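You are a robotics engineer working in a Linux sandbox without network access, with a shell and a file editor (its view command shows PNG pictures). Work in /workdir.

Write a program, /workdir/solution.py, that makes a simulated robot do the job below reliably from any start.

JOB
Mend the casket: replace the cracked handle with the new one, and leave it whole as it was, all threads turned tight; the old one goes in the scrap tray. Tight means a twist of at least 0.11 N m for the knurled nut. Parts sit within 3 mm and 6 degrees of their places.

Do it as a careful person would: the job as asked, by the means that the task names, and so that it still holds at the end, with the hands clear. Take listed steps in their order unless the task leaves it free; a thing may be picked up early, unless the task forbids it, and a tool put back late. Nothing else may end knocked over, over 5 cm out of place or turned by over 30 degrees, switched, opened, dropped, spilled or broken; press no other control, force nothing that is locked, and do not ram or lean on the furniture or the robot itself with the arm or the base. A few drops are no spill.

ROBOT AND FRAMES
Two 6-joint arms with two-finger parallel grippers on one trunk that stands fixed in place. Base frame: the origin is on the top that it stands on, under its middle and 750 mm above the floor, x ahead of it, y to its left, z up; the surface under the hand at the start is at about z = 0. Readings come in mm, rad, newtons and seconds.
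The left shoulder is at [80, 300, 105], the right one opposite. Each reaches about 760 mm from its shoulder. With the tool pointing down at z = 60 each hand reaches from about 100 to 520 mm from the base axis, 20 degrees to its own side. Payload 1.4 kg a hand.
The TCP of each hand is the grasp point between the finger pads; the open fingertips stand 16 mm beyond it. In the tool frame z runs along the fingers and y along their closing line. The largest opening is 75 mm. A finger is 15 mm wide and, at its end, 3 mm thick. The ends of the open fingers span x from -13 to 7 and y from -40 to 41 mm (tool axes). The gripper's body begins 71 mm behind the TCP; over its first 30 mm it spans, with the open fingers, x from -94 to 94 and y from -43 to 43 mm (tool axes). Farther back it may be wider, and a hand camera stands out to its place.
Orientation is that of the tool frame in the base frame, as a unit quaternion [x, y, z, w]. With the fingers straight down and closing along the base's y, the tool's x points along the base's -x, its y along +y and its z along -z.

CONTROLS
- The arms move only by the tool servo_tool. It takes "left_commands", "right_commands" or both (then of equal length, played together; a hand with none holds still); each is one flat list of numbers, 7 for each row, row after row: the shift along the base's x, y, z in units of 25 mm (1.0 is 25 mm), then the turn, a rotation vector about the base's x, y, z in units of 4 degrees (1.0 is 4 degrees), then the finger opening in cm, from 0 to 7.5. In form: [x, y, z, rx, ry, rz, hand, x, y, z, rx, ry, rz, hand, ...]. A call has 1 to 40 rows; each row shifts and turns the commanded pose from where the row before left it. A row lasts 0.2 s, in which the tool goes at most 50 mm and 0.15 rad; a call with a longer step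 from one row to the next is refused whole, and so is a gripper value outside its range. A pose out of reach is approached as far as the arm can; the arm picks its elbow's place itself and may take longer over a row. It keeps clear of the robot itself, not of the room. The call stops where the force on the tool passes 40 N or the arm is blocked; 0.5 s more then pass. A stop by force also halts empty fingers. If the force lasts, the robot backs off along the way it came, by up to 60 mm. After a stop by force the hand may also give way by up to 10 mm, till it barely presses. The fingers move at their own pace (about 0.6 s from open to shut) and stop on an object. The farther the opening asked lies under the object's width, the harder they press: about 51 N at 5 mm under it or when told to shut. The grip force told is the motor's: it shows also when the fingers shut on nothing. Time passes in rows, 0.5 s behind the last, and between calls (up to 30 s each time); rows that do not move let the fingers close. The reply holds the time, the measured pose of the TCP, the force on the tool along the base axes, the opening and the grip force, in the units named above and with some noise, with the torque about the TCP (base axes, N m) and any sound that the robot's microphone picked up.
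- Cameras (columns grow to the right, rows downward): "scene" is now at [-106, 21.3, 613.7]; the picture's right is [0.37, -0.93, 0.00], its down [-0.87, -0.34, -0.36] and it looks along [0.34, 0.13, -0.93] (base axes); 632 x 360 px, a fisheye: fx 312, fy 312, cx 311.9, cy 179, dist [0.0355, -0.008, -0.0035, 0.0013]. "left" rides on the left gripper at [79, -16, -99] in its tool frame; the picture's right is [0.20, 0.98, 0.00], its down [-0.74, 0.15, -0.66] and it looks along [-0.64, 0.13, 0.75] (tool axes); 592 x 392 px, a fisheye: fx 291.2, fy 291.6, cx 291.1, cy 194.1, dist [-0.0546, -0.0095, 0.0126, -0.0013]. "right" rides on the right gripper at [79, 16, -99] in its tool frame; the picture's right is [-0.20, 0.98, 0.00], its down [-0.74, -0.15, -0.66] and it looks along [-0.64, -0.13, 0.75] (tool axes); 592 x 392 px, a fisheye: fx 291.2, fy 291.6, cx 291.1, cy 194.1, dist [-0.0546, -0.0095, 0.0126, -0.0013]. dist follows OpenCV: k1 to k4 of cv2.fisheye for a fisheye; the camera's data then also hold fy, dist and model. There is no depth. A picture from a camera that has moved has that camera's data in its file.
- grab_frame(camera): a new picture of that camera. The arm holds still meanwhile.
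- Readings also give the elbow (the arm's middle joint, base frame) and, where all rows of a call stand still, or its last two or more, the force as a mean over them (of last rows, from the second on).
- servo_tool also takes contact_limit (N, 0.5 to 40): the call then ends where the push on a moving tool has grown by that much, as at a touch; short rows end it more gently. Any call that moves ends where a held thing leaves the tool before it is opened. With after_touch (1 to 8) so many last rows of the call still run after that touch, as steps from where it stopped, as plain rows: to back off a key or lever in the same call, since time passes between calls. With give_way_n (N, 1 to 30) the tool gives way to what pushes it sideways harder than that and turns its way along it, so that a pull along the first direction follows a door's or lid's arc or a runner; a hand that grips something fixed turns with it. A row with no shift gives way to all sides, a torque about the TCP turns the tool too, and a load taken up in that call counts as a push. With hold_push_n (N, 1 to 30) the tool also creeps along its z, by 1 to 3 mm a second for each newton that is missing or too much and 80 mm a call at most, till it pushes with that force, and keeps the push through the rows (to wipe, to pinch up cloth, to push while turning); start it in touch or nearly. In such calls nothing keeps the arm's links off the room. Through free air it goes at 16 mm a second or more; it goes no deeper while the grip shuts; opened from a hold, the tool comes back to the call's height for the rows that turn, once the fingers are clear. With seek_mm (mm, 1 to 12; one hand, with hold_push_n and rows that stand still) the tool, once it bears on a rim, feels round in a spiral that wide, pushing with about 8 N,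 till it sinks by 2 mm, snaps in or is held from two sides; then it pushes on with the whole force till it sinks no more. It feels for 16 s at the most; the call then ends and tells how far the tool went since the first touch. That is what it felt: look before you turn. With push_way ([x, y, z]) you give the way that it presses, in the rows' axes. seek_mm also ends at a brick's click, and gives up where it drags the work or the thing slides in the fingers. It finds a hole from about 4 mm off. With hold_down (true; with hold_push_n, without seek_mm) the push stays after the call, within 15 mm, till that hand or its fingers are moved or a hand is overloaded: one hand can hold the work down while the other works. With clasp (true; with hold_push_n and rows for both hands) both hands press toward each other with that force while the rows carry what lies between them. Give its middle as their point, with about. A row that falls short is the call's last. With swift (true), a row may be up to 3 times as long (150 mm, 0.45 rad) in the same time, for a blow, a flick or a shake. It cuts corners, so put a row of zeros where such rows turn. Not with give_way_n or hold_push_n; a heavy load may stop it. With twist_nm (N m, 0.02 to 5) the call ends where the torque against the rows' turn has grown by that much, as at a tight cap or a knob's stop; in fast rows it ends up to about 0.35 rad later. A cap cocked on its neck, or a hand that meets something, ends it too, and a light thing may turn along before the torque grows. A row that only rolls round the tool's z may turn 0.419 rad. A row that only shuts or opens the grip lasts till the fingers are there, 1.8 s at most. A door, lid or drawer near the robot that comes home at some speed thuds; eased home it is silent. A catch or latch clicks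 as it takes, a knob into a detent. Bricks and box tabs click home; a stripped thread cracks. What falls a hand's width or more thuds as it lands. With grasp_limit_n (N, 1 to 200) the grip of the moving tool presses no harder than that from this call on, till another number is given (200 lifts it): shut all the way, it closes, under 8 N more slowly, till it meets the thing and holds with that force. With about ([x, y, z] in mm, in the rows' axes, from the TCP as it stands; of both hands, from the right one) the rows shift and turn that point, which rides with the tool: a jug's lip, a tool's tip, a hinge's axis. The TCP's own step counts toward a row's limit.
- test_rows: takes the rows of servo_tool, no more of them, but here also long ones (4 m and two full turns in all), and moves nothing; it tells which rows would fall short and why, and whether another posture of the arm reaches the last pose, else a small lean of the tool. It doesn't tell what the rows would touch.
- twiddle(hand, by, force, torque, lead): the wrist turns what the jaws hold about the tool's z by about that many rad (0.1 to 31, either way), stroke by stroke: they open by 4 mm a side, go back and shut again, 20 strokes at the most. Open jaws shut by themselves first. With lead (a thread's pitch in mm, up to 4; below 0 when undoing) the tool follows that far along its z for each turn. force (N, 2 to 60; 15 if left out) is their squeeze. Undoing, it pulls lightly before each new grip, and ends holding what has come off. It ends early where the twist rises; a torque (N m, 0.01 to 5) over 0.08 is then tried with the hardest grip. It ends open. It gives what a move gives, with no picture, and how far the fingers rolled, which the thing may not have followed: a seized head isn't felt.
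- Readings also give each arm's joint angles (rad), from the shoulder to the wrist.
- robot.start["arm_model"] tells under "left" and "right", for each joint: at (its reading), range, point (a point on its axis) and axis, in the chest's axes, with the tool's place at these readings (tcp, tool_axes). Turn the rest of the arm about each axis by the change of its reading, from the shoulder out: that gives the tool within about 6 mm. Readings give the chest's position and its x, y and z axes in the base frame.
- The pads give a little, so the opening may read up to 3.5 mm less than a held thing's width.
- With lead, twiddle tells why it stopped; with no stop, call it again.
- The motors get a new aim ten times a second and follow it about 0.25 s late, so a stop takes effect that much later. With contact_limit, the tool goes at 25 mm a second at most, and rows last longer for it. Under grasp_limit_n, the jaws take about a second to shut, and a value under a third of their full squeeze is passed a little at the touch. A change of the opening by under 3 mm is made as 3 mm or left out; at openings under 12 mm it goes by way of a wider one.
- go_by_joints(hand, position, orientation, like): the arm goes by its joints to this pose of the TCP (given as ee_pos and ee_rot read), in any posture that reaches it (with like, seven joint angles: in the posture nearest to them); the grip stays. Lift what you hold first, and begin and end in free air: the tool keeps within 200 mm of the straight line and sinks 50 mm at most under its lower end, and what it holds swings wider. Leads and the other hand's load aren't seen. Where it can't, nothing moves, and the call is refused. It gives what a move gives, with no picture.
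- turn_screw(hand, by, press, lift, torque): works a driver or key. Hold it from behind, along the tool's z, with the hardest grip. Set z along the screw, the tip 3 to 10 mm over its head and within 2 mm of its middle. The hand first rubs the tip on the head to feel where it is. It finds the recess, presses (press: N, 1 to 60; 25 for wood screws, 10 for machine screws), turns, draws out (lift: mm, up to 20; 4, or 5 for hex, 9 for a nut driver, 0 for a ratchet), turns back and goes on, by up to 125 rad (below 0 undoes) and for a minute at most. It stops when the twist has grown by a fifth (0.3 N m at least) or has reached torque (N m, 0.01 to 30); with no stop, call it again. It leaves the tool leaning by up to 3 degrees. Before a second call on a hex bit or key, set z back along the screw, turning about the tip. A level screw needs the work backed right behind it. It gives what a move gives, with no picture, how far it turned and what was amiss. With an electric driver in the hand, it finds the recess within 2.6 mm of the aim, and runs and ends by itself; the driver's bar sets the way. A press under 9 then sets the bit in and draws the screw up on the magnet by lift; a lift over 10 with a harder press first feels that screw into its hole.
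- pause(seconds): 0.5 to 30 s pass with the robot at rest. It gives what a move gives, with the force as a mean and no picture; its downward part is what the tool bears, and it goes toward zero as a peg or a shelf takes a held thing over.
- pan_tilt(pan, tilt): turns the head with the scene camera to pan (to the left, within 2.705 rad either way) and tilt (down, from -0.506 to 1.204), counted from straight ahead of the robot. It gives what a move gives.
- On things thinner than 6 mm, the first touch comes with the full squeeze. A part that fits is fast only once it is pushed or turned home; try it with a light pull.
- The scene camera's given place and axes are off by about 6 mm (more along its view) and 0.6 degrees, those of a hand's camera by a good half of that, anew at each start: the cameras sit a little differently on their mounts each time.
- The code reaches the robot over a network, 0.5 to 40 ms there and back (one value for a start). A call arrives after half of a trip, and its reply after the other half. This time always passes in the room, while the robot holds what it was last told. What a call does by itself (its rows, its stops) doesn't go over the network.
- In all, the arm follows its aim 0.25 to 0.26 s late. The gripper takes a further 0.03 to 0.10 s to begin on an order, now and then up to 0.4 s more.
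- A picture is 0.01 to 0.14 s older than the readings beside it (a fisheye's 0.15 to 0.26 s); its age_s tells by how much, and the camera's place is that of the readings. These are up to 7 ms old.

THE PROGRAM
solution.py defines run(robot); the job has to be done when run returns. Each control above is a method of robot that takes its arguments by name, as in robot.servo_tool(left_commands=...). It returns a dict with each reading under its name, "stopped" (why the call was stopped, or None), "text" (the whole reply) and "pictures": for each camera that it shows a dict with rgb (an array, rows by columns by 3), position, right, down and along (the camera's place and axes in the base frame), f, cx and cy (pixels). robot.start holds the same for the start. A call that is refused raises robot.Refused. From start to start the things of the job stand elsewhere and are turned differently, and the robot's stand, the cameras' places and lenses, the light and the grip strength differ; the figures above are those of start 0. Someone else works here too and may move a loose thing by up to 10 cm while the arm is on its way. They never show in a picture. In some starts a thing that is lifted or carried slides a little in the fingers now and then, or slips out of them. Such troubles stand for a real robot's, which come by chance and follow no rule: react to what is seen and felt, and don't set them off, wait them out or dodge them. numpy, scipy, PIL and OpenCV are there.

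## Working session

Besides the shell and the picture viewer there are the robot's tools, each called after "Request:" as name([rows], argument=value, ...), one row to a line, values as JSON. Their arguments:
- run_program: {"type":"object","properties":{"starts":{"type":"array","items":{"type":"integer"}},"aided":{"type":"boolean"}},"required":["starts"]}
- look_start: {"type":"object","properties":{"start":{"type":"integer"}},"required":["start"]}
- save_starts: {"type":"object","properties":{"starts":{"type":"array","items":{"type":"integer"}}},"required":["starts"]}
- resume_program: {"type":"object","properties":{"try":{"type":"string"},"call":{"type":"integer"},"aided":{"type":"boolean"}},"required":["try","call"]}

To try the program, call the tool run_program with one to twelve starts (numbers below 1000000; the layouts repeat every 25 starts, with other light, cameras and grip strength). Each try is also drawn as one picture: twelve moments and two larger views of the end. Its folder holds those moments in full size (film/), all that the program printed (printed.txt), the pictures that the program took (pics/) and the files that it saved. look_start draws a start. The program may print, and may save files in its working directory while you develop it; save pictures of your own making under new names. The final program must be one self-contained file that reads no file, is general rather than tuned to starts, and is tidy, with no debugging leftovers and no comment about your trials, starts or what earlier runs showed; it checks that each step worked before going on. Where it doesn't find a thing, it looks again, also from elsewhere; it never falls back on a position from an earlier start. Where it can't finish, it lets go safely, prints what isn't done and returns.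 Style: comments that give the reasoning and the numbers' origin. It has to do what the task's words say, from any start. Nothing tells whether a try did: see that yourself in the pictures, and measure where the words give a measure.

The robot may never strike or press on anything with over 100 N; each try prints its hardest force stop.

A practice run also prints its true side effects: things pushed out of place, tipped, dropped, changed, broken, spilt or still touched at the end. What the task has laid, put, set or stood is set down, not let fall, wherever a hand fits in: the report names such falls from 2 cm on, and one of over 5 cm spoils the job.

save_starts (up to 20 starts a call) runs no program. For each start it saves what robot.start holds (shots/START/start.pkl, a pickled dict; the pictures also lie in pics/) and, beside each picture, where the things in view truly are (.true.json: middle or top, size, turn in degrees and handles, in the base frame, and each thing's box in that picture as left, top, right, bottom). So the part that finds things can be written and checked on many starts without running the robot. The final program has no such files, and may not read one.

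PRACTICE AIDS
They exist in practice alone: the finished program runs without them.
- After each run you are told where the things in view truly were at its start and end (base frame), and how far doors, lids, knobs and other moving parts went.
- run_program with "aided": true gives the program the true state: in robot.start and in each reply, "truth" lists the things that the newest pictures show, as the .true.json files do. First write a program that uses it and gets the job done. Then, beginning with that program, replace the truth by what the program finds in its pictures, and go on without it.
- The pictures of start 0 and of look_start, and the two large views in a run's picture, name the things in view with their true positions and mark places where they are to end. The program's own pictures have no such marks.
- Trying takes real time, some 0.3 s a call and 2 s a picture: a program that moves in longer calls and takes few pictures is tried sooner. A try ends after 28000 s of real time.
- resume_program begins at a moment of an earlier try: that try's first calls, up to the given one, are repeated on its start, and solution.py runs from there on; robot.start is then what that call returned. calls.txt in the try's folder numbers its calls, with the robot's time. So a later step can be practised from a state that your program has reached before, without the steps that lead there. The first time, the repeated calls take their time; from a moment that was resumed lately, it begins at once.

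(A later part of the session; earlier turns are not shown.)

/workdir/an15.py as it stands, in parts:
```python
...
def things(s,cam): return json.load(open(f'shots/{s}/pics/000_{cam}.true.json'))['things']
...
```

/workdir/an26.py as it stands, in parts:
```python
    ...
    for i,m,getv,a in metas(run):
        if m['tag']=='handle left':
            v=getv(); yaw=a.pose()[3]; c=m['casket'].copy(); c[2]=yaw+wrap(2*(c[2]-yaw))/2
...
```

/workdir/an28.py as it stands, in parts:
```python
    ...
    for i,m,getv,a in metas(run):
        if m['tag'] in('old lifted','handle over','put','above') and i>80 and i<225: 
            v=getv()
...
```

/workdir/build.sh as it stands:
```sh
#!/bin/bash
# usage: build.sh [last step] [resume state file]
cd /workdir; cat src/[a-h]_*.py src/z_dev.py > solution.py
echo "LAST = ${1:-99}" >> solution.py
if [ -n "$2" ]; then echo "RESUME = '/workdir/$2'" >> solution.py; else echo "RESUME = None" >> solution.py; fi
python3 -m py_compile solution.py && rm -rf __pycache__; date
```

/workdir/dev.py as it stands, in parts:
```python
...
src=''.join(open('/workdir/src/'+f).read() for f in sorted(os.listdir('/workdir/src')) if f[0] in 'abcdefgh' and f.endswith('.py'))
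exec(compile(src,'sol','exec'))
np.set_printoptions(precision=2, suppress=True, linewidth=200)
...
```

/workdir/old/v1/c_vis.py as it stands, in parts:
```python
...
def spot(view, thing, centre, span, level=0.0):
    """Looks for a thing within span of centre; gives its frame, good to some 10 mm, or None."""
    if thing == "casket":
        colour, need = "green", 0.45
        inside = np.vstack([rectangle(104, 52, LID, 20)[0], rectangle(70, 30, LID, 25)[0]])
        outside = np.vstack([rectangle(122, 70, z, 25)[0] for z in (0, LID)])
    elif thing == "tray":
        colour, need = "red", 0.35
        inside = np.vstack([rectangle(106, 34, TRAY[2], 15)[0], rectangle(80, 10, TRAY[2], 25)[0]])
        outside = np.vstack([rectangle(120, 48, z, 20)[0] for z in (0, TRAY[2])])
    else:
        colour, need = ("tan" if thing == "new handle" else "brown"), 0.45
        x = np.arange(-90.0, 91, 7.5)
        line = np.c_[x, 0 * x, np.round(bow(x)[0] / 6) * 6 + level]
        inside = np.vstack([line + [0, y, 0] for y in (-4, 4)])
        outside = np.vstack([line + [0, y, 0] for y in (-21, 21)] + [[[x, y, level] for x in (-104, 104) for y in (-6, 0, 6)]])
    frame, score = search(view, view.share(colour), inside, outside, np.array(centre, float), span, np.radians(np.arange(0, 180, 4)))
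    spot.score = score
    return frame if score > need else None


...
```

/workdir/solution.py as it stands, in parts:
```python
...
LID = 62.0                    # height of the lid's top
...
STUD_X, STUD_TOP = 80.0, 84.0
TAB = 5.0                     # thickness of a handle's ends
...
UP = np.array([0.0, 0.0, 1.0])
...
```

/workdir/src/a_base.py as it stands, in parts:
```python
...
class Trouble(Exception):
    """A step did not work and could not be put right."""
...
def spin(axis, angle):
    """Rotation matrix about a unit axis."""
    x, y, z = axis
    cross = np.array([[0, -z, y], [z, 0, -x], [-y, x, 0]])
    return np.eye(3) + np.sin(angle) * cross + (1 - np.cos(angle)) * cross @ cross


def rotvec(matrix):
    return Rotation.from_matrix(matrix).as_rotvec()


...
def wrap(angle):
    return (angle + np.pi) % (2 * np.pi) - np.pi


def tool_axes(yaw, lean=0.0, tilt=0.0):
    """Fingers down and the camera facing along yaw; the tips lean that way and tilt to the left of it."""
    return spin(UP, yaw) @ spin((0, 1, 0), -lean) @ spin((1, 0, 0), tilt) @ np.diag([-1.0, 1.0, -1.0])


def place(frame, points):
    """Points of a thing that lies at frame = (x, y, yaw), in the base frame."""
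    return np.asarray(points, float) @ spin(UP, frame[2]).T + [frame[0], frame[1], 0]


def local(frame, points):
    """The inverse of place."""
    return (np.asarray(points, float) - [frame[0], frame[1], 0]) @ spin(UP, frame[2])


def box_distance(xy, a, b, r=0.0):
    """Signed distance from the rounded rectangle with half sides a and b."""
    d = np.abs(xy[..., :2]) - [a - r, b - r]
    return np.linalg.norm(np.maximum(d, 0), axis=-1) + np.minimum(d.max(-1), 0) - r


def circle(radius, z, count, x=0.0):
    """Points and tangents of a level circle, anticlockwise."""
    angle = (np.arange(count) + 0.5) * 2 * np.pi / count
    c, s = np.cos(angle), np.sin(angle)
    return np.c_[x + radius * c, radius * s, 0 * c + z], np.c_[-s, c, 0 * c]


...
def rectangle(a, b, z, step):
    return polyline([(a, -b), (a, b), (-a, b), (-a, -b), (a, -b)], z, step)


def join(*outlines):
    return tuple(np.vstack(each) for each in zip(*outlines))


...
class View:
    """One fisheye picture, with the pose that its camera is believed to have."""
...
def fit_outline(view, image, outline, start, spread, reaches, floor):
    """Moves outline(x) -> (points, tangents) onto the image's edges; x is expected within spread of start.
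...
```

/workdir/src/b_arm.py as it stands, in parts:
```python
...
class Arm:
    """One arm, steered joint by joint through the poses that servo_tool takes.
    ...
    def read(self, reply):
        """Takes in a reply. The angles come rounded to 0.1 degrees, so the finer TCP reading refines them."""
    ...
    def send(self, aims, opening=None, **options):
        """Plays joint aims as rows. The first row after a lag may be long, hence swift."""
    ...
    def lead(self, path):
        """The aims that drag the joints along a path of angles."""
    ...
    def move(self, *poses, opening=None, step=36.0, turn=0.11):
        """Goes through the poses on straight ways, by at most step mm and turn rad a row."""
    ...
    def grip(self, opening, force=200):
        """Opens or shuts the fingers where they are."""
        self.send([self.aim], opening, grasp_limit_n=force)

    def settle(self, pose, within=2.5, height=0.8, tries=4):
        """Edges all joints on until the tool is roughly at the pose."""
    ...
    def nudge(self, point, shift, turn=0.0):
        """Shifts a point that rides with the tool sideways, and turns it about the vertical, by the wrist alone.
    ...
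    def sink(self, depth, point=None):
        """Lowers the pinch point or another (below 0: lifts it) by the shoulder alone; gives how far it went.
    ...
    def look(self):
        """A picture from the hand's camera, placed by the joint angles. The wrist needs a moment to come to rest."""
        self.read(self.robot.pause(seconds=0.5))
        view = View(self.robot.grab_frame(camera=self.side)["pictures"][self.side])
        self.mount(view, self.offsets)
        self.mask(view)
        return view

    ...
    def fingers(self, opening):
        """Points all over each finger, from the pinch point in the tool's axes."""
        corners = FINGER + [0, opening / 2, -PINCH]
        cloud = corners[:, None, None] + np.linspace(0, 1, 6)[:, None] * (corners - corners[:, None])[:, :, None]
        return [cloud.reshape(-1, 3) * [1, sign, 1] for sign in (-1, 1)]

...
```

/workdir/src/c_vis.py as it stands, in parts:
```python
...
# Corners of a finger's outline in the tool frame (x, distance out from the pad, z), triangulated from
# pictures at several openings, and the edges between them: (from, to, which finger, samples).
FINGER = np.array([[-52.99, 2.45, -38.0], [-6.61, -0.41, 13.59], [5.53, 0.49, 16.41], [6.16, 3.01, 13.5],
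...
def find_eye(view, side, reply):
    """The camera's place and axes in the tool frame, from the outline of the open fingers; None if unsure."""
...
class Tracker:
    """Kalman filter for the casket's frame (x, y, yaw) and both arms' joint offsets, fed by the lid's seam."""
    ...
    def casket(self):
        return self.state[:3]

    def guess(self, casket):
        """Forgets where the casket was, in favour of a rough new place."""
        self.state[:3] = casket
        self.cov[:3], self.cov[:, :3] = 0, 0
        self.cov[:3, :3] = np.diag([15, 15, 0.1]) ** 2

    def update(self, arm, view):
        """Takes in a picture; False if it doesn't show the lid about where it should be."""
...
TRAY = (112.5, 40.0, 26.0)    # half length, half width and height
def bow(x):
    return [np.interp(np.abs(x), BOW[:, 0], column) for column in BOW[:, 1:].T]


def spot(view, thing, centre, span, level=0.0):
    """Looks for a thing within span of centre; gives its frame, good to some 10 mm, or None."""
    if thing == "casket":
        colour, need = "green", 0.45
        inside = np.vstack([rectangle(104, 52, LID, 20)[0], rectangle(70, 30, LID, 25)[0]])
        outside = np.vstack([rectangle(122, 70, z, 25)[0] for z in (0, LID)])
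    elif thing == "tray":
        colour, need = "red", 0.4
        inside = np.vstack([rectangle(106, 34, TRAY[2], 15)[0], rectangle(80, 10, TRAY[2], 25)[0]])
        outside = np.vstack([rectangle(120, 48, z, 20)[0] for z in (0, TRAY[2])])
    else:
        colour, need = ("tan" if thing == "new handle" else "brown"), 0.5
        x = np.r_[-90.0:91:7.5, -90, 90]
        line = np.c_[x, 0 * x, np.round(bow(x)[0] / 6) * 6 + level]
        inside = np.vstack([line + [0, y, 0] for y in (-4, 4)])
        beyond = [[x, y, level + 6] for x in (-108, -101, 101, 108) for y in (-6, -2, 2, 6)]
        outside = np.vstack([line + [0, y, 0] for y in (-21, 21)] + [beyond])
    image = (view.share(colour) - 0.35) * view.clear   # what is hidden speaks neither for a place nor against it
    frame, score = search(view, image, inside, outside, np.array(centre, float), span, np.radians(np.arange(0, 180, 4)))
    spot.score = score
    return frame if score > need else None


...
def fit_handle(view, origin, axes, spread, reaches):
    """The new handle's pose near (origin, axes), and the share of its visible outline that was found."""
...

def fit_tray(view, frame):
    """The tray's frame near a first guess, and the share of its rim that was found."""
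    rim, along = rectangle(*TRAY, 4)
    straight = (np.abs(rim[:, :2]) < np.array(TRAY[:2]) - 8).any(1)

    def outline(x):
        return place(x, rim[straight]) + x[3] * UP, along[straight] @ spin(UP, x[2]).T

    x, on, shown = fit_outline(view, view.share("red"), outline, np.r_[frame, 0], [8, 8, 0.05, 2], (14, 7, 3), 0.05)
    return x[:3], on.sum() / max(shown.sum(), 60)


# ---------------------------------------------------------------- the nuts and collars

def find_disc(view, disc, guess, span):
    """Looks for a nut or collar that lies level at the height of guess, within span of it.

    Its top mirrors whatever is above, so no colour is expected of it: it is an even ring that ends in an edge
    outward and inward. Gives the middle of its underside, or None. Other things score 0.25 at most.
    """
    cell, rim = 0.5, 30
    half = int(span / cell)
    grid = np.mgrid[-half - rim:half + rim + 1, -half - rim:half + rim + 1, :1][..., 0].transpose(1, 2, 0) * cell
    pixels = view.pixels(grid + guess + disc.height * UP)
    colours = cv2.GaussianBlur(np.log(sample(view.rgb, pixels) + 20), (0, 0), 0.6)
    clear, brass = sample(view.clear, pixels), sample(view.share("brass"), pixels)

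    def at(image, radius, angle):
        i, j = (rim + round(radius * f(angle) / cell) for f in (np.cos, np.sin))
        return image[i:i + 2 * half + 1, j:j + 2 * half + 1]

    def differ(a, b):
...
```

View /workdir/pics/m1.png

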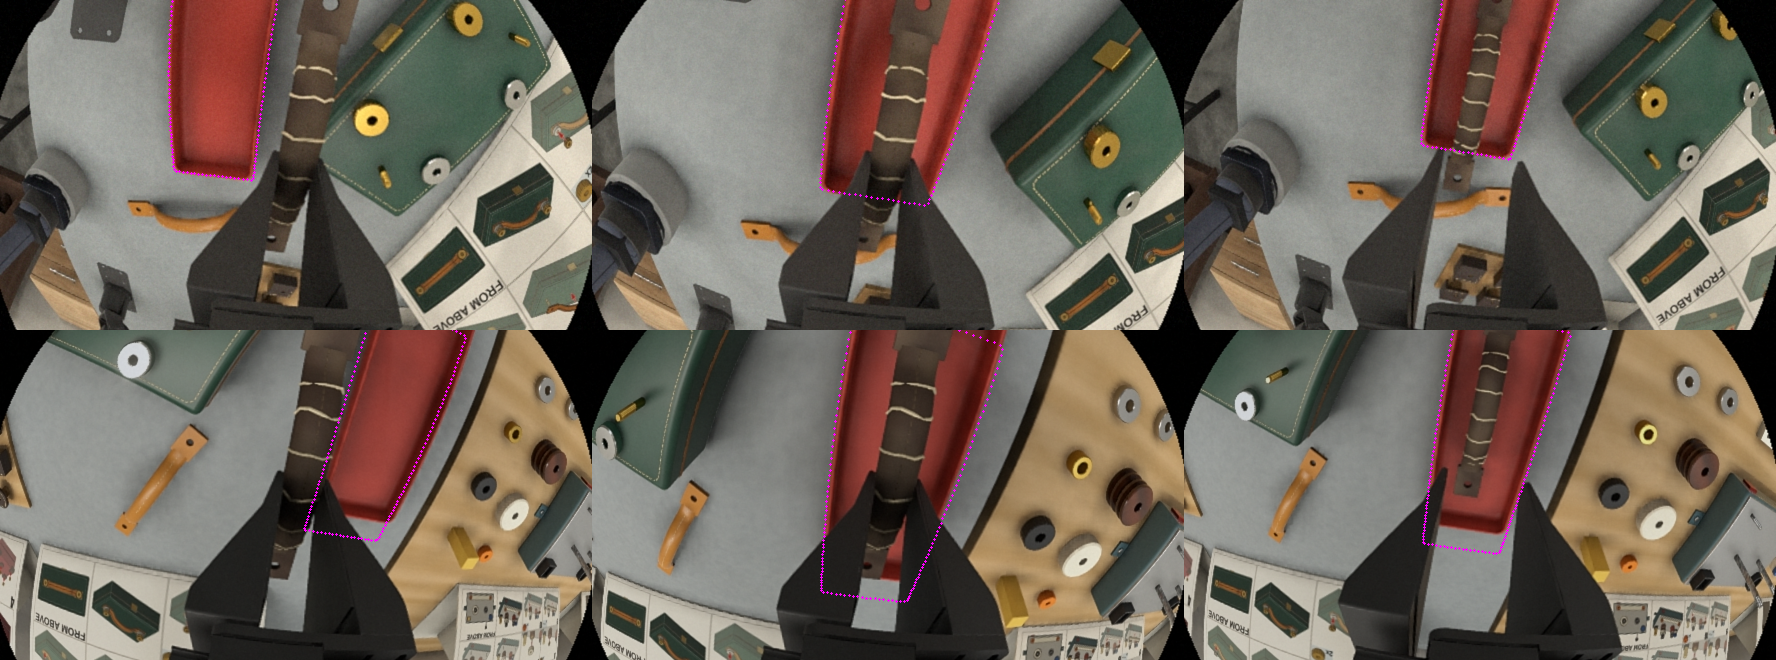

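```bash
cd /workdir; python3 - <<'E'
s=open('src/c_vis.py').read()
a=s.index("def fit_tray("); b=s.index("# ---------------------------------------------------------------- the nuts and collars")
s=s[:a]+'''def fit_tray(view, frame):
    """The tray's frame near a first guess, and the shares of its sides and of its better end that were found."""
    rim, along = rectangle(*TRAY, 4)
    side, end = np.abs(rim[:, 0]) < TRAY[0] - 8, np.abs(rim[:, 1]) < TRAY[1] - 8
    x, on, shown = fit_outline(view, view.share("red"), lambda x: (place(x, rim) + x[3] * UP, along @ spin(UP, x[2]).T),
                               np.r_[frame, 0], [8, 8, 0.05, 2], (14, 7, 3), 0.05)
    ends = [(on & end)[rim[:, 0] * sign > 0].sum() / max((shown & end)[rim[:, 0] * sign > 0].sum(), 10) for sign in (-1, 1)]
    return x[:3], on[side].sum() / max(shown[side].sum(), 40), max(ends)


def measure(view, thing, centre):
    """The frame and level of the tray or the new handle, which lies within 130 mm of centre; None if unsure."""
    frame = spot(view, thing, centre, 130)
    if frame is None:
        return None
    fits = []
    for shift in (0, -12, 12, -24, 24):   # the search is least sure lengthwise
        start = np.r_[place(frame, [shift, 0, 0])[:2], frame[2]]
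        if thing == "tray":
            found, *shares = fit_tray(view, start)
            fits.append((min(shares), *found, 0.0))
        else:
            origin, axes, share = fit_handle(view, np.r_[start[:2], 0], spin(UP, start[2]),
                                             [5, 5, 2.5, 0.01, 0.01, 0.05], (12, 6, 3))
            fits.append((share, *origin[:2], np.arctan2(axes[1, 0], axes[0, 0]), origin[2]))
    share, *found = max(fits)
    note("measure", thing, round(spot.score, 2), round(share, 2), np.array(found))
    return np.array(found) if share > 0.65 else None


'''+s[b:]
s=s.replace('colour, need = "red", 0.4','colour, need = "red", 0.35')
open('src/c_vis.py','w').write(s)
E
cat > src/d_job.py <<'E'
# ---------------------------------------------------------------- the job

PITCH = 1.0       # mm a turn, right-handed
THREAD = 6.0      # turns from a nut's seat to where it rests loose on the stud's tip
HOVER = 112.0     # the fingertips then clear a handle on the lid by 10 mm
BOW_GRIP = 24.0   # a handle is pinched this far above its underside
TURN = 2 * np.pi


class Disc:
    """A nut or a collar. Its places are those of the middle of its underside, in the casket's frame."""

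    def __init__(self, kind, stud):
        self.kind = kind
        # Height; width as the fingers read it; radii at which the flat of its top ends; height of the pinch.
        self.height, self.width, self.face, self.bore, self.pinch = {
            "nut": (13.0, 24.0, 11.2, 4.2, 8.0), "collar": (8.0, 25.7, 12.0, 4.6, 6.5)}[kind]
        self.seat = np.array([stud * STUD_X, 0, LID + TAB + (8 if kind == "nut" else 0)])
        # It waits on the lid, beside the handle: a short, low way, and the seam tells exactly where it is.
        self.shelf = np.array([stud * 50.0, 38 if kind == "nut" else -38, LID])
        self.at = self.seat.copy()

    def on_stud(self):
        return np.linalg.norm(self.at[:2] - self.seat[:2]) < 3 and self.at[2] > LID + 3


class Job:
    def __init__(self, robot):
        self.robot = robot
        self.arms = [Arm(robot, side) for side in ("left", "right")]
        self.arm = self.arms[0]
        self.tracker = Tracker(self.arms)
        self.tuned = set()   # the arms whose joint offsets are known
        self.things = {}     # frames of the tray and the new handle
        self.nuts, self.collars = ([Disc(kind, stud) for stud in (1, -1)] for kind in ("nut", "collar"))
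        self.held = None     # origin and axes of what is in the fingers, from the pinch point in the tool's axes
        self.rest = None     # a pose at which that could be laid down

    # ------------------------------------------------------------ getting about

    def lid(self, point):
        return place(self.tracker.casket, point)

    def leaning(self, pose, arm=None):
        """The pose, with the fingers leaning away from the arm's foot by as much as the wrist needs."""
        arm, pose = arm or self.arm, np.array(pose, float)
        out = arm.bearing(pose) - pose[3]
        for extra in np.arange(0, 0.8, 0.05):
            leaning = pose + np.r_[0, 0, 0, 0, np.cos(out), np.sin(out)] * extra
            if arm.room(leaning) > 0.06:
                return leaning
        raise Trouble(f"{np.round(pose[:3])} is out of the {arm.side} arm's reach")

    def rise(self, height=HOVER):
        pose = self.arm.pose()
        if pose[2] < height - 6:
            self.arm.move(self.leaning(np.r_[pose[:2], height, pose[3:]]), step=15)

    def travel(self, pose, opening=None, height=HOVER):
        """Goes up, across and down to a pose."""
        self.rise(height)
        above = [self.leaning(np.r_[pose[:2], height, pose[3:]])] if pose[2] < height - 6 else []
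        self.arm.move(*above, self.leaning(pose), opening=opening)

    def park(self, arm):
        """Takes a hand out to its own side, clear of the work and of the head's view."""
        pose, side = arm.pose(), np.sign(arm.points[0, 1])
        away = np.r_[arm.points[0, :2] + [230, 110 * side], 170, 0.45 * side, 0.2, 0]
        if np.linalg.norm(away[:3] - pose[:3]) > 25:
            arm.move(self.leaning(np.r_[pose[:2], max(pose[2], 135), pose[3:]], arm), away)

    def use(self, arm):
        """Changes hands. A hand new to the work first sees the lid from two sides, which tells its offsets."""
        if arm is not self.arm:
            self.park(self.arm)
            self.arm = arm
        if arm not in self.tuned:
            for turn in (0.5, -0.5):
                centre = self.lid([0, 0, 135])
                self.travel(np.r_[centre, arm.bearing(centre) + turn, 0, 0], 75)
                self.fix("first")
            self.tuned.add(arm)

    def use_nearer(self, point):
        """The left hand works, for the tray is on its side, unless the right one is needed for reach."""
        left, right = (np.linalg.norm(point[:2] - arm.points[0, :2]) for arm in self.arms)
        self.use(self.arms[int(left > max(right, 470))])

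    def heights(self, points, but=None):
        """How high the casket and what is on it stand under these points, with 2 mm to spare all round."""
        p = local(self.tracker.casket, points)
        z, width, depth = bow(p[:, 0])
        top = np.where(box_distance(p, 112, 60) < 2, LID, -10)
        top = np.where((np.abs(p[:, 1]) < width + 2) & (np.abs(p[:, 0]) < 62), LID + z + depth, top)
        top = np.where(np.hypot(np.abs(p[:, 0]) - STUD_X, p[:, 1]) < 5, STUD_TOP, top)
        for disc in self.nuts + self.collars:
            if disc is not but:
                near = np.linalg.norm(p[:, :2] - disc.at[:2], axis=1) < 15.5
                top = np.where(near, np.maximum(top, disc.at[2] + disc.height), top)
        return top

    def fouls(self, arm, pose, opening, but=None):
        """How deep the fingers or the gripper's body would stand in the casket or in what is on it."""
        body = np.mgrid[-94:95:47, -43:44:43, -82:-81].reshape(3, -1).T
        points = np.vstack([*arm.fingers(opening), body]) @ tool_axes(*pose[3:]).T + pose[:3]
        return max((self.heights(points, but) - points[:, 2]).max(), 0)

    # ------------------------------------------------------------ seeing

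    def survey(self, thing):
        """Looks for a thing with the head's camera, both hands out of the way."""
        for arm in self.arms:
            self.park(arm)
        for pan in (0.0, 0.6, -0.6):
            self.robot.pan_tilt(pan=pan, tilt=1.2)
            self.robot.pause(seconds=0.5)
            view = View(self.robot.grab_frame(camera="scene")["pictures"]["scene"])
            frames = {name: spot(view, name, (280, 110), (200, 360)) for name in ("casket", "tray", "new handle")}
            note("survey", frames)
            if frames[thing] is not None:
                self.things.update({name: frame for name, frame in frames.items() if frame is not None})
                return frames[thing]
        raise Trouble(f"the {thing} is nowhere to be seen")

    def fix(self, tag=""):
        """Takes a picture that tells where the hand is over the lid."""
        self.view = self.arm.look()
        ok = self.tracker.update(self.arm, self.view)
        report(self, tag, ok)
        if not ok:
            self.tuned.discard(self.arm)
            raise Trouble("the casket is not where it was")

    def find_casket(self):
        known = self.tracker.casket.copy()
        frame = self.survey("casket")
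        for arm in self.arms:
            reply = self.robot.start
            for _ in range(3):
                if arm.eye is None:
                    arm.eye = find_eye(View(reply["pictures"][arm.side]), arm.side, reply)
                if arm.eye is None:   # the fingers may stand out better against another ground
                    arm.move(arm.pose() + [-30, 0, 0, 0.3, 0, 0], opening=75)
                    reply = {**self.robot.pause(seconds=0.5), **self.robot.grab_frame(camera=arm.side)}
            if arm.eye is None:
                raise Trouble(f"the {arm.side} hand's camera doesn't show its fingers")
        # Both ends of the casket look alike; they keep the names that they were first given.
        self.tracker.guess(np.r_[frame[:2], known[2] + wrap(2 * (frame[2] - known[2])) / 2])
        self.use_nearer(frame)
        for name in self.things:   # the head's camera errs alike for all things
            self.things[name] = self.things[name] + np.r_[self.tracker.casket[:2] - frame[:2], 0]

    def over(self, point, yaw, lean, opening=None, tilt=0.0):
        """Brings the fingers above a point of the casket's frame, checked by a picture."""
        for _ in range(3):
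            self.travel(np.r_[self.lid([*point[:2], HOVER]), yaw, lean, tilt], opening)
            self.fix("over")
            if np.linalg.norm(self.arm.frame()[0][:2] - self.lid(point)[:2]) < 8:
                return

    def sight(self, disc, guess, span):
        """Looks in the last picture for a disc near a place of the casket's frame, and notes where it is."""
        found = find_disc(self.view, disc, self.lid(guess), span)
        note("sight", disc.kind, None if found is None else local(self.tracker.casket, found), round(find_disc.score, 2), round(find_disc.brass, 2))
        if found is None:
            return False
        top = found + disc.height * UP
        ray = top - self.view.pos
        for other in self.nuts + self.collars:
            aside = np.cross(self.lid(other.at + other.height * UP) - top, ray / np.linalg.norm(ray))
            if other is not disc and not (other.on_stud() and span < 9) and np.linalg.norm(aside) < 8:
                return False
        disc.at = local(self.tracker.casket, found)
        if guess[2] > LID + 3:
            # On its stud it can only be higher or lower: where the line of sight passes the stud.
            along = (self.lid(disc.seat) - top)[:2] @ ray[:2] / (ray[:2] @ ray[:2])
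            disc.at = local(self.tracker.casket, found + along * ray)
            note("on stud", disc.at)
        return True

    def locate(self, disc):
        """Finds a disc: where it was last, else on its stud, else anywhere on the lid or round the casket."""
        last = disc.at.copy()
        self.use_nearer(self.lid(last))
        yaw, lean = self.stance(disc, [last])
        self.over(last, yaw, lean, 38)
        if self.sight(disc, last, 8) and (disc.on_stud() or last[2] < LID + 3):
            return
        disc.at = last
        raise Trouble(f"a {disc.kind} is nowhere to be seen")

    # ------------------------------------------------------------ holding

    def stance(self, disc, places, yaws=(0, 0.3, -0.3, 0.6, -0.6, 0.9, -0.9, 1.3, -1.3)):
        """The yaw and the least lean with which a disc can be held at these places and lifted from them."""
        arm, points = self.arm, self.lid(places) + disc.pinch * UP
        best = (np.inf,)
        for lean in np.arange(0, 0.56, 0.07):
            for turn in yaws:
                yaw = arm.bearing(points.mean(0)) + turn
                poses = [np.r_[point + 3 * lean * UP, yaw, lean, 0] for point in points]
                cost = 10 * lean + abs(turn)
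                if cost < best[0] and min(arm.room(np.r_[pose[:2], z, pose[3:]]) for pose in poses for z in (pose[2], 102)) > 0.07:
                    cost += sum(self.fouls(arm, pose, 38, disc) for pose in poses if np.abs(pose[2] - 83) > 3)
                    best = min(best, (cost, yaw, lean))
        if len(best) == 1:
            raise Trouble(f"a {disc.kind} is out of reach")
        return best[1:]

    def reach_down(self, pose):
        self.arm.move(pose, step=8)
        self.arm.settle(pose, 2.0)

    def shut(self, width, force=200):
        """Closes the fingers on a thing that they should find this wide."""
        self.arm.grip(0, force)
        self.check_grip(width)

    def check_grip(self, width):
        if abs(self.arm.width - width) > 2.2:
            raise Trouble(f"the fingers are {self.arm.width:.0f} mm apart, not {width:.0f}")

    def hold(self, origin, axes=np.eye(3)):
        """Notes how a thing with this pose lies in the fingers."""
        point, tool = self.arm.frame()
        self.held = tool.T @ (origin - point), tool.T @ axes

    def load(self):
        """The pose of the thing in the fingers."""
        point, tool = self.arm.frame()
        return point + tool @ self.held[0], tool @ self.held[1]

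    def carrying(self, origin, turn=0.0):
        """The tool's pose that has the held thing level at origin, turned from how it is now by turn."""
        axes = self.load()[1]
        tool = spin(UP, np.arctan2(axes[1, 0], axes[0, 0]) + turn) @ self.held[1].T
        yaw, pitch, tilt = Rotation.from_matrix(tool @ np.diag([-1.0, 1.0, -1.0])).as_euler("ZYX")
        near = self.arm.pose()[3] + turn
        return np.r_[origin - tool @ self.held[0], near + wrap(yaw - near), -pitch, tilt]

    def touch_down(self):
        """Lowers the held thing until it goes no farther, and lets go."""
        for _ in range(6):
            went = self.arm.sink(3)
            note("touch", round(went, 1), self.arm.force)
            if went < 1.2:
                break
        self.release()

    def release(self):
        self.arm.send([self.arm.q], max(self.arm.width + 13, 36))
        self.held = self.rest = None

    def take(self, disc, yaw, lean):
        """Grips a disc that has just been seen, and sees how it lies in the fingers."""
        point = self.lid(disc.at) + (disc.pinch + 3 * lean) * UP   # leaning fingers reach lower
        if abs(self.arm.pose()[3] - yaw) > 0.1:
            self.over(disc.at, yaw, lean, 38)
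        self.reach_down(np.r_[point, yaw, lean, 0])
        self.shut(disc.width)
        self.fix("shut")
        if not self.sight(disc, disc.at, 5):
            raise Trouble(f"the {disc.kind} doesn't lie level in the fingers")
        self.hold(self.lid(disc.at))
        note("held", self.held[0])

    def lay(self, disc):
        """Carries the held disc to its place beside the handle."""
        self.carry(disc, disc.shelf)
        self.arm.move(self.carrying(self.lid(disc.shelf + 3 * UP)), step=8)
        self.fix("above")
        disc.at = np.r_[local(self.tracker.casket, self.load()[0])[:2], LID]
        self.touch_down()

    def carry(self, disc, target):
        """Lifts the held disc just clear of all that is in its way and takes it above a place of the casket's frame."""
        start, end = self.load()[0], self.lid(target)
        way = (np.linspace(start, end, 30)[:, None] + circle(14, 0, 12)[0]).reshape(-1, 3)
        height = max(self.heights(way, disc).max(), STUD_TOP) + 6
        if start[2] < height - 2:
            self.arm.move(self.carrying(np.r_[start[:2], height]), step=6)
        self.rest = self.carrying(self.lid(disc.shelf))
        self.arm.move(self.carrying(np.r_[end[:2], height]), step=12)
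        self.check_grip(disc.width)

    def thread(self, studs, ledge, check):
        """Lowers the held part past a ledge of the studs: their tips, or the tops of their shanks.

        A hole has 0.9 mm of play, and a part that bears on a ledge doesn't slide, for the wrist is softer than
        the friction. So it is lined up in the air, lowered with a light push, and lifted for another go if it
        stays up; later goes try a little to each side. check() renews how the part lies in the fingers.
        """
        arm, gap = self.arm, 1 + len(studs)
        middle = np.array([np.mean(studs), 0, ledge + gap])

        def state():
            origin, axes = self.load()
            turn = wrap(2 * (self.tracker.casket[2] - np.arctan2(axes[1, 0], axes[0, 0]))) / 2 * (len(studs) - 1)
            return origin + np.outer(studs - middle[0], axes[:, 0]), turn

        for attempt, aside in enumerate([*np.zeros((3, 3)), *circle(0.8, 0, 6)[0]]):
            if attempt == 0 or len(studs) > 1:
                pose = self.carrying(self.lid(middle + UP), state()[1])
                arm.move(pose, step=4)
                arm.settle(pose, 3.0, 1.5)
            for _ in range(6):
                self.fix("lining up")
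                check()
                holes, turn = state()
                error = self.lid(middle + aside) - holes.mean(0)
                high = holes[:, 2].min() - middle[2]
                note("error", error, round(turn * STUD_X, 2), holes[:, 2], "drift", arm.drift * 1e3)
                if abs(high) > 1.3:
                    arm.sink(high, holes.mean(0))
                elif np.hypot(*error[:2]) + STUD_X * abs(turn) < 0.3 + 0.15 * len(studs):
                    break
                arm.nudge(holes.mean(0), error, turn)
            holes = state()[0]
            nearest = min(holes, key=lambda hole: np.linalg.norm(hole - arm.points[1]))
            arm.sink(min(holes[:, 2].max(), nearest[2] + 2) - ledge + 3.5, nearest)
            self.fix("lowered")
            check()
            holes = state()[0]
            note("ledge", ledge, "attempt", attempt, local(self.tracker.casket, holes).ravel())
            if holes[:, 2].max() < ledge - 1.6:
                return
            arm.sink(holes[:, 2].max() - ledge - gap, holes.mean(0))
        raise Trouble("a part doesn't go onto its stud")

    def put_on(self, disc, yaw, lean):
        """Takes a disc from where it lies and lowers it over the tip of its stud."""
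        def check():
            self.check_grip(disc.width)
            point = self.load()[0]
            found = find_disc(self.view, disc, point, 4)
            note("in hand", None if found is None else self.arm.frame()[1].T @ (found - point), round(find_disc.score, 2))
            if found is None or np.linalg.norm(found - point) > 1.5:
                raise Trouble(f"the {disc.kind} has slid in the fingers")

        self.take(disc, yaw, lean)
        self.carry(disc, disc.seat)
        disc.at = disc.shelf.copy()
        self.thread(disc.seat[:1], STUD_TOP, check)
        self.rest, disc.at = None, disc.seat + THREAD * PITCH * UP * (disc.kind == "nut")
        return check

    # ------------------------------------------------------------ the nuts

    def sweep(self, nut):
        """The lean and the widest range of yaw for strokes at a nut."""
        point, also = self.lid(nut.seat + 17 * UP), self.lid([[*nut.seat[:2], 102], [*nut.shelf[:2], 102]])
        yaws = self.arm.bearing(point) + np.arange(-1.8, 1.81, 0.15)
        best, middle = (0,), len(yaws) // 2
        for lean in np.arange(0, 0.5, 0.07):
            free = np.array([self.arm.room([*point, yaw, lean, 0]) > 0.08 for yaw in yaws])
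            if free[middle] and all(self.arm.room([*p, yaws[middle], lean, 0]) > 0.07 for p in also):
                low = yaws[middle - np.r_[free[middle::-1], False].argmin() + 1]
                high = yaws[middle + np.r_[free[middle:], False].argmin() - 1]
                best = max(best, (high - low - 2 * lean, lean, low, high))
        if best[0] <= 0:
            raise Trouble("a nut is out of reach")
        return best[1:]

    def at_nut(self, nut, yaw, lean):
        """The pose for turning a nut. The fingertips stay 4 mm above the collar, which must not turn along."""
        return np.r_[self.lid([*nut.seat[:2], nut.seat[2] + 9.5 + 3 * lean + 0.8 * (nut.at[2] - nut.seat[2])]), yaw, lean, 0]

    def regrip(self, nut, yaw, lean):
        """Lets go of a nut and swings round it to a yaw. The arm trails alike each time, which is learnt."""
        arm, pose = self.arm, self.at_nut(nut, yaw, lean)
        arm.send(arm.lead([arm.q, *arm.path(arm.pose(), pose + np.r_[self.trail, 0, 0, 0], 30, 0.24)]), 35)
        error = pose[:3] - arm.frame()[0]
        self.trail = np.clip(self.trail + 0.6 * error, -4, 4)
        if abs(error[2]) > 2 or np.linalg.norm(error[:2]) > 3.5:
            arm.settle(pose, 2, 1.2, 2)

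    def turn(self, nut, start, end, lean, force, speed=0.24, press=0.0):
        """Grips a nut with that force and turns it from one yaw to another, following the thread."""
        arm, first = self.arm, self.at_nut(nut, start, lean)
        nut.at[2] = np.clip(nut.at[2] + PITCH * (end - start) / TURN, nut.seat[2], nut.seat[2] + THREAD * PITCH)
        path = arm.path(first, self.at_nut(nut, end, lean) - np.r_[press * UP, 0, 0, 0], 30, speed)
        arm.send(arm.lead([arm.q] * (arm.opening > 0) + path), 0, grasp_limit_n=force)
        report(self, f"turned {end - start:.2f} {nut.at[2]:.1f} {self.trail}", None)
        self.check_grip(nut.width)

    def gauge(self, nut):
        """How many turns a nut stands above its seat, by a picture; good to about half a turn."""
        self.fix("gauge")
        if not self.sight(nut, np.r_[nut.seat[:2], nut.at[2]], 7) or not nut.on_stud():
            raise Trouble("a nut has left its stud")
        return (nut.at[2] - nut.seat[2]) / PITCH

    def unscrew(self, nut):
        self.locate(nut)
        if not nut.on_stud():
            return
        lean, low, high = self.sweep(nut)
        self.over(nut.seat, low, lean, 38)
        self.reach_down(self.at_nut(nut, low, lean))
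        self.trail = np.zeros(3)
        left = THREAD + 0.4 - (self.gauge(nut) if nut.at[2] > nut.seat[2] + 1 else 0)
        for _ in range(3):
            count = int(np.ceil(left * TURN / (high - low)))
            for k in range(count):
                # Towards the end it is turned slowly and kept down, lest it leave the stud and be let go beside it.
                last = (count - k - 1) * (high - low) / TURN < 0.8
                self.regrip(nut, low, lean)
                self.turn(nut, low, high, lean, 30, 0.15 if last else 0.24, 1.0 * last)
                if k % 4 == 3:
                    self.fix("turned")
            left = THREAD + 0.3 - self.gauge(nut)
            if left < 1.1:
                break
        else:
            raise Trouble("a nut doesn't come loose")
        self.regrip(nut, (low + high) / 2, lean)
        self.shut(nut.width)
        self.gauge(nut)
        self.hold(self.lid(nut.at))
        # A light pull tells whether it is off the thread; 4 N would lift the casket's end instead.
        self.arm.sink(-3)
        self.fix("pulled")
        if self.load()[0][2] < nut.at[2] + 1.5:
            self.arm.sink(3)
            nut.at[2] -= 1
            raise Trouble("a nut is still on its thread")
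        self.lay(nut)

    def screw_on(self, nut):
        arm = self.arm
        self.locate(nut)
        lean, low, high = self.sweep(nut)
        middle = (low + high) / 2
        self.trail = np.zeros(3)
        if nut.on_stud():
            self.over(nut.seat, middle, lean, 38)
            self.reach_down(self.at_nut(nut, middle, lean))
            left = self.gauge(nut)
        else:
            self.put_on(nut, *self.stance(nut, [nut.at, nut.seat]))
            pose = arm.pose()
            arm.move(pose - [0, 0, 1.5, pose[3] - low, 0, 0], turn=0.15)
            left = THREAD - (pose[3] - low) / TURN
            self.held = None
        # The fingers slip round the nut at 0.011 N m for each N of grip: a limit that keeps the thread whole.
        # Turning free, the reading stays under 0.1 N m, so close to the seat it is watched step by step.
        firm = False
        for k in range(int((THREAD + 2.5) * TURN / (high - low))):
            self.regrip(nut, high, lean)
            yaw = max(high - max(left - 0.7, 0) * TURN, low)
            if yaw < high:
                self.turn(nut, high, yaw, lean, GRIP)
            while yaw > low + 0.1 and not firm:
                self.turn(nut, yaw, max(yaw - 0.4, low), lean, GRIP, 0.15)
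                yaw, firm = max(yaw - 0.4, low), self.arm.moment[2] > 0.17
            left -= (high - yaw) / TURN
            if k % 4 == 3:
                self.fix("turned")
            if firm and self.tighten(nut, middle, lean):
                self.release()
                return
            firm = False
        raise Trouble("a nut doesn't get tight")

    def tighten(self, nut, yaw, lean):
        """Takes a fresh grip and turns until the fingers slip; True if the nut then bore the twist, down on its seat."""
        self.regrip(nut, yaw + 0.4, lean)
        self.arm.settle(self.at_nut(nut, yaw + 0.4, lean), 1.5)
        twists = []
        for k in range(3):
            self.turn(nut, yaw + 0.4 - 0.25 * k, yaw + 0.15 - 0.25 * k, lean, GRIP + 4, 0.07)
            twists.append(self.arm.moment[2])
        return min(twists[1:]) > 0.2 and self.gauge(nut) < 1.0

    # ------------------------------------------------------------ the collars

    def remove_collar(self, collar):
        self.locate(collar)
        if collar.on_stud():
            collar.at[2] = collar.seat[2]
            self.take(collar, *self.stance(collar, [collar.at, collar.shelf]))
            self.lay(collar)

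    def fit_collar(self, collar):
        self.locate(collar)
        if collar.on_stud():
            return
        check = self.put_on(collar, *self.stance(collar, [collar.at, collar.seat]))
        self.thread(collar.seat[:1], SHANK, check)
        self.touch_down()

    # ------------------------------------------------------------ the handles

    def plan_carry(self, source, low, target, high, offset):
        """The arm, its yaws at both ends, its lean and its tilt for moving a handle that it pinches off its middle."""
        best = (np.inf,)
        for arm in self.arms:
            for lean in np.arange(0, 0.55, 0.1):
                for tilt in (0, 0.12, -0.12, 0.24, -0.24):
                    cost = lean + 2 * abs(tilt) + 0.35 * (arm is not self.arms[0])
                    if cost < best[0]:
                        ends = [self.grasp_yaw(arm, frame, heights, offset, lean, tilt)
                                for frame, heights in ((source, low), (target, high))]
                        if None not in ends:
                            best = (cost, arm, *ends, lean, tilt)
        if len(best) == 1:
            raise Trouble("a handle is out of reach")
        note("plan", best[1].side, np.array(best[2:]))
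        return best[1:]

    def grasp_yaw(self, arm, frame, heights, offset, lean, tilt):
        """The better of the two yaws along a handle at which an arm can hold it at these heights, or None."""
        ways = []
        for flip in (0, np.pi):
            yaw = arm.bearing(frame) + wrap(frame[2] + flip - arm.bearing(frame))
            poses = [np.r_[place((*frame[:2], yaw), [offset, 0, z + BOW_GRIP]), yaw, lean, tilt] for z in heights]
            room = min(map(arm.room, poses))
            if room > 0.07 and (heights[0] >= LID or not self.fouls(arm, poses[0], 36)):
                ways.append((min(room, 0.25), -abs(yaw - arm.bearing(frame)), yaw))
        return max(ways)[2] if ways else None

    def find(self, thing, vantages):
        """Measures the tray or the new handle from the first of the poses vantages(frame) that shows it well."""
        for afresh in (False, True):
            if afresh or thing not in self.things:
                if self.held is not None:
                    self.rise(135)
                self.survey(thing)
            for pose in vantages(self.things[thing]):
                self.travel(pose, 75 if self.held is None else None, 125)
                found = measure(self.arm.look(), thing, self.things[thing])
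                if found is not None:
                    self.things[thing] = found[:3]
                    return found
        raise Trouble(f"the {thing} can't be made out")

    def behind(self, frame):
        """Poses from which an empty hand sees all of a thing on the bench: the picture ends 79 mm behind the pinch."""
        foot = self.arm.points[0, :2]
        radius = np.clip(np.linalg.norm(frame[:2] - foot) - 60, 110, 400)
        for turn, aside in ((0, 0), (0.5, -0.15), (-0.5, 0.15)):
            bearing = self.arm.bearing(frame) + aside
            yield np.r_[place((*foot, bearing), [radius, 0, 135]), bearing + turn, 0, 0]

    def scrap(self):
        if "tray" not in self.things:
            self.survey("tray")
        arm, yaw, yaw2, lean, tilt = self.plan_carry(self.tracker.casket, (LID, 94), self.things["tray"], (4, 40), -10)
        self.use(arm)
        self.over(np.zeros(3), yaw, lean, 36, tilt)
        yaw += wrap(2 * (self.tracker.casket[2] - yaw)) / 2
        pose = np.r_[place((*self.tracker.casket[:2], yaw), [-10, 0, LID + BOW_GRIP + 2]), yaw, lean, tilt]
        self.reach_down(pose)
        self.shut(18.2)
        self.hold(self.lid([0, 0, LID]), spin(UP, yaw))
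        arm.move(pose + [0, 0, 32, 0, 0, 0], step=6)
        self.fix("old lifted")
        self.check_grip(18.2)

        def beside(frame):
            """The handle hides the middle of the picture, so the tray is looked at from one side."""
            yaw = yaw2 + wrap(2 * (frame[2] - yaw2)) / 2
            side = np.sign(local((*frame[:2], yaw), self.lid([0, 0, 0]))[1])
            return [np.r_[place((*frame[:2], yaw), [x, y * side, 130]), yaw, lean, tilt] for x, y in ((0, 75), (-40, 90), (0, -75))]

        for _ in range(3):
            tray = self.find("tray", beside)[:3]
            axes = self.load()[1]
            turn = wrap(2 * (tray[2] - np.arctan2(axes[1, 0], axes[0, 0]))) / 2
            self.rest = self.carrying(np.r_[tray[:2], 4], turn)
            self.travel(self.rest + [0, 0, 40, 0, 0, 0], height=125)
            frame, sides, _ = fit_tray(arm.look(), tray)
            note("tray close", frame, sides)
            if sides > 0.6 and np.linalg.norm(frame[:2] - tray[:2]) < 12:
                break
        else:
            raise Trouble("the tray keeps moving")
        self.check_grip(18.2)
        self.reach_down(self.carrying(np.r_[frame[:2], 8], frame[2] - tray[2]))
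        self.touch_down()
        self.rise(125)

    def renew(self):
        offset = -28.0   # pinched this far towards the camera, the nearer hole lies right under it
        self.use_nearer(self.lid([0, 0, 0]))
        found = self.find("new handle", self.behind)
        for _ in range(4):
            arm, yaw, yaw2, lean, tilt = self.plan_carry(found, (0, 20), self.tracker.casket, (LID, 92), offset)
            if arm is not self.arm:
                self.use(arm)
                found = self.find("new handle", self.behind)
                continue
            # A last look from just above it, for it may have been moved meanwhile.
            self.travel(np.r_[place((*found[:2], yaw), [offset, 0, found[3] + 58]), yaw, lean, tilt], 60, 125)
            before, found = found, measure(arm.look(), "new handle", found)
            if found is None:
                found = self.find("new handle", self.behind)
            elif np.linalg.norm(found[:2] - before[:2]) < 15 and abs(wrap(2 * (found[2] - yaw))) < 0.3:
                break
            self.things["new handle"] = found[:3]
        else:
            raise Trouble("the new handle keeps moving")
        yaw += wrap(2 * (found[2] - yaw)) / 2
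        pose = np.r_[place((*found[:2], yaw), [offset, 0, found[3] + BOW_GRIP]), yaw, lean, tilt]
        arm.grip(40)
        self.reach_down(pose)
        self.hold(np.r_[found[:2], found[3]], spin(UP, yaw))
        self.shut(18.2)
        self.view = arm.look()
        self.check_handle()
        self.rest = self.carrying(self.load()[0])
        arm.move(self.leaning(pose + [0, 0, 25, 0, 0, 0]), step=10)
        lifted = self.leaning(np.r_[pose[:2], 122, pose[3:]])
        lifted[2] += 120 * np.linalg.norm(lifted[4:] - pose[4:])   # leaning farther dips one end
        arm.move(self.leaning(lifted), self.carrying(self.lid([0, 0, 95]), yaw2 - yaw))
        self.fix("handle over")
        self.check_handle()
        for ledge in (STUD_TOP, SHANK):
            self.thread(np.array([-STUD_X, STUD_X]), ledge, self.check_handle)
            self.rest = None
        arm.move(self.carrying(self.lid([0, 0, LID + 1])), step=3)
        self.touch_down()
        self.rise()
        self.fix("handle left")

    def check_handle(self):
        """Renews from the last picture how the new handle lies in the fingers."""
        self.check_grip(18.2)
        origin, axes, share = fit_handle(self.view, *self.load(), [3, 1, 3, 0.04, 0.03, 0.02], (6, 3, 2))
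        if share < 0.6:
            raise Trouble("the new handle has slid in the fingers")
        self.hold(origin, axes)
        note("in hand", self.held[0], rotvec(self.held[1] @ np.diag([-1, 1, -1])) * 57.3, round(share, 2))

    # ------------------------------------------------------------ the whole

    def let_go(self):
        """Lays down whatever is in the fingers and lifts them clear."""
        try:
            if self.rest is not None and self.arm.width > 10:
                self.travel(self.rest + [0, 0, 4, 0, 0, 0], height=max(self.arm.pose()[2], 104))
                self.touch_down()
        finally:
            self.release()
            self.rise(125)

    def attempt(self, step, *parts):
        """Does a step, starting over from a fresh look whenever it goes wrong."""
        for _ in range(TRIES):
            try:
                if not self.tuned:
                    self.find_casket()
                step(*parts)
                return True
            except (Trouble, self.robot.Refused) as trouble:
                print(f"Trouble: {trouble}")
            try:
                self.let_go()
            except (Trouble, self.robot.Refused) as trouble:
                print(f"Trouble in letting go: {trouble}")
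        return False

    def steps(self):
        return [("finding the casket", lambda: None),
                *[("unscrewing a nut", self.unscrew, nut) for nut in self.nuts],
                *[("taking off a collar", self.remove_collar, collar) for collar in self.collars[::-1]],
                ("scrapping the cracked handle", self.scrap),
                ("fitting the new handle", self.renew),
                *[("putting back a collar", self.fit_collar, collar) for collar in self.collars],
                *[("tightening a nut", self.screw_on, nut) for nut in self.nuts[::-1]],
                ("clearing the hands", lambda: self.park(self.arm))]


GRIP = 20
TRIES = 3
E
cat > src/z_dev.py <<'E'
import pickle, time, traceback, os, sys
np.set_printoptions(precision=2, suppress=True, linewidth=250)
class Logged:
    def __init__(s, robot):
        s._r = robot; s.log = [('start', {}, {k: v for k, v in robot.start.items()})]; s.start = robot.start; s.Refused = robot.Refused
    def __getattr__(s, name):
        f = getattr(s._r, name)
        def g(**kw):
            t = time.time(); r = f(**kw); s.log.append((name, kw, dict(r, real=time.time() - t)))
            if 'heard' in r['text'] or 'sound' in r['text']: print('SOUND', len(s.log) - 1, [l for l in r['text'].split('\n') if 'heard' in l or 'sound' in l])
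            return r
        return g
def note(*a): print('   ', *a)
def report(job, tag, ok):
    a, T = job.arm, job.tracker
    tr = [t for t in a.reply.get('truth', []) if 'centre' in t]
    c = [t for t in tr if t['name'] == 'green casket']
    s = ''
    if c:
        f = [*c[0]['centre'][:2], T.casket[2] + wrap(2 * (np.radians(c[0]['yaw']) - T.casket[2])) / 2]
        s = f"cask {c[0]['centre']} {c[0]['yaw']} {c[0]['tilt']} " + ' '.join(f"{t['name'].split()[0 if 'handle' in t['name'][4:] else 1][:3]}{local(f, t['centre']).round().astype(int)}{t['yaw']:.0f}/{t['tilt']}" for t in tr if t['name'] in ('knurled nut', 'handle collar', 'cracked handle', 'new handle') and np.linalg.norm(t['centre'][:2] - a.frame()[0][:2]) < 33)
    print(f"{len(job.robot.log) - 1 + job.base} t{a.reply['time_s']:.0f} {tag}", '' if ok is None else (bool(ok), *np.round(T.quality).astype(int).tolist()), 'pinch', local(T.casket, a.frame()[0]).round(1), 'w', a.width, 'F', a.force, 'Mz', a.moment[2], s)
    if ok is not None:
        job.robot.log[-1][2]['meta'] = dict(tag=tag, casket=T.casket.copy(), offsets=a.offsets.copy(), q=a.q.copy(), width=a.width, eye=a.eye, truth=tr, side=a.side, held=job.held)
def dump(job, k):
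    st = dict(k=k, calls=len(job.robot.log) - 1 + job.base, start=job.start0, things=job.things, discs=[d.at for d in job.nuts + job.collars], T=(job.tracker.state, job.tracker.cov),
              arms=[(a.eye, a.offsets, a.aim, a.opening, job.tracker.last[a], a.drift, a in job.tuned) for a in job.arms], side=job.arms.index(job.arm))
    pickle.dump(st, open(f'state{k}.pkl', 'wb')); print('== step', k, 'done at call', st['calls'])
def run(robot):
    robot = Logged(robot); first = 0; t0 = time.time(); out = sys.stdout; sys.stdout = open('dev.txt', 'w', buffering=1)
    try:
        if RESUME:
            st = pickle.load(open(RESUME, 'rb')); now = robot.start; robot.start = st['start']
            job = Job(robot); job.things = st['things']; job.tracker.state, job.tracker.cov = st['T']
            for d, at in zip(job.nuts + job.collars, st['discs']): d.at = at
            now = robot.pause(seconds=0.5)
            for a, v in zip(job.arms, st['arms']):
                a.eye, a.offsets, a.aim, a.opening, job.tracker.last[a], a.drift, tuned = v; a.read(now)
                if tuned: job.tuned.add(a)
            job.arm = job.arms[st['side']]; first = st['k'] + 1; job.base = st['calls']
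        else:
            job = Job(robot); job.base = 0
        job.start0 = robot.start
        for k, (name, f, *args) in enumerate(job.steps()):
            if first <= k <= LAST:
                if not job.attempt(f, *args): print('FAILED', k, name); break
                dump(job, k)
        if 'extra' in globals(): extra(job)
    except Exception: traceback.print_exc(file=sys.stdout)
    pickle.dump(robot.log, open('log.pkl', 'wb'))
    print('real', round(time.time() - t0), 'cpu', round(time.process_time()), 'calls', len(robot.log)); sys.stdout.close(); sys.stdout = out
    lines = open('dev.txt').readlines(); print(''.join([l[:110].rstrip() + '\n' for l in lines if l.startswith(('Trouble', 'SOUND', 'FAILED', 'Traceback'))][:8] + lines[-2:])[-700:])
E
sed -i 's/^exec(compile/note=lambda *a: None\nexec(compile/' dev.py; ./build.sh
```

```text
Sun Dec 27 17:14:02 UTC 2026
```

```bash
cd /workdir; python3 - <<'E'
s=open('src/d_job.py').read()
s=s.replace("self.tuned.discard(self.arm)","self.tuned.clear()")
s=s.replace("""        self.rest = None     # a pose at which that could be laid down
""","""        self.rest = None     # a pose at which that could be laid down
        self.view = None     # the last picture of the lid
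        self.trail = np.zeros(3)
""")
open('src/d_job.py','w').write(s)
E
./build.sh
```

```text
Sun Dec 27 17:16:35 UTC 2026
```

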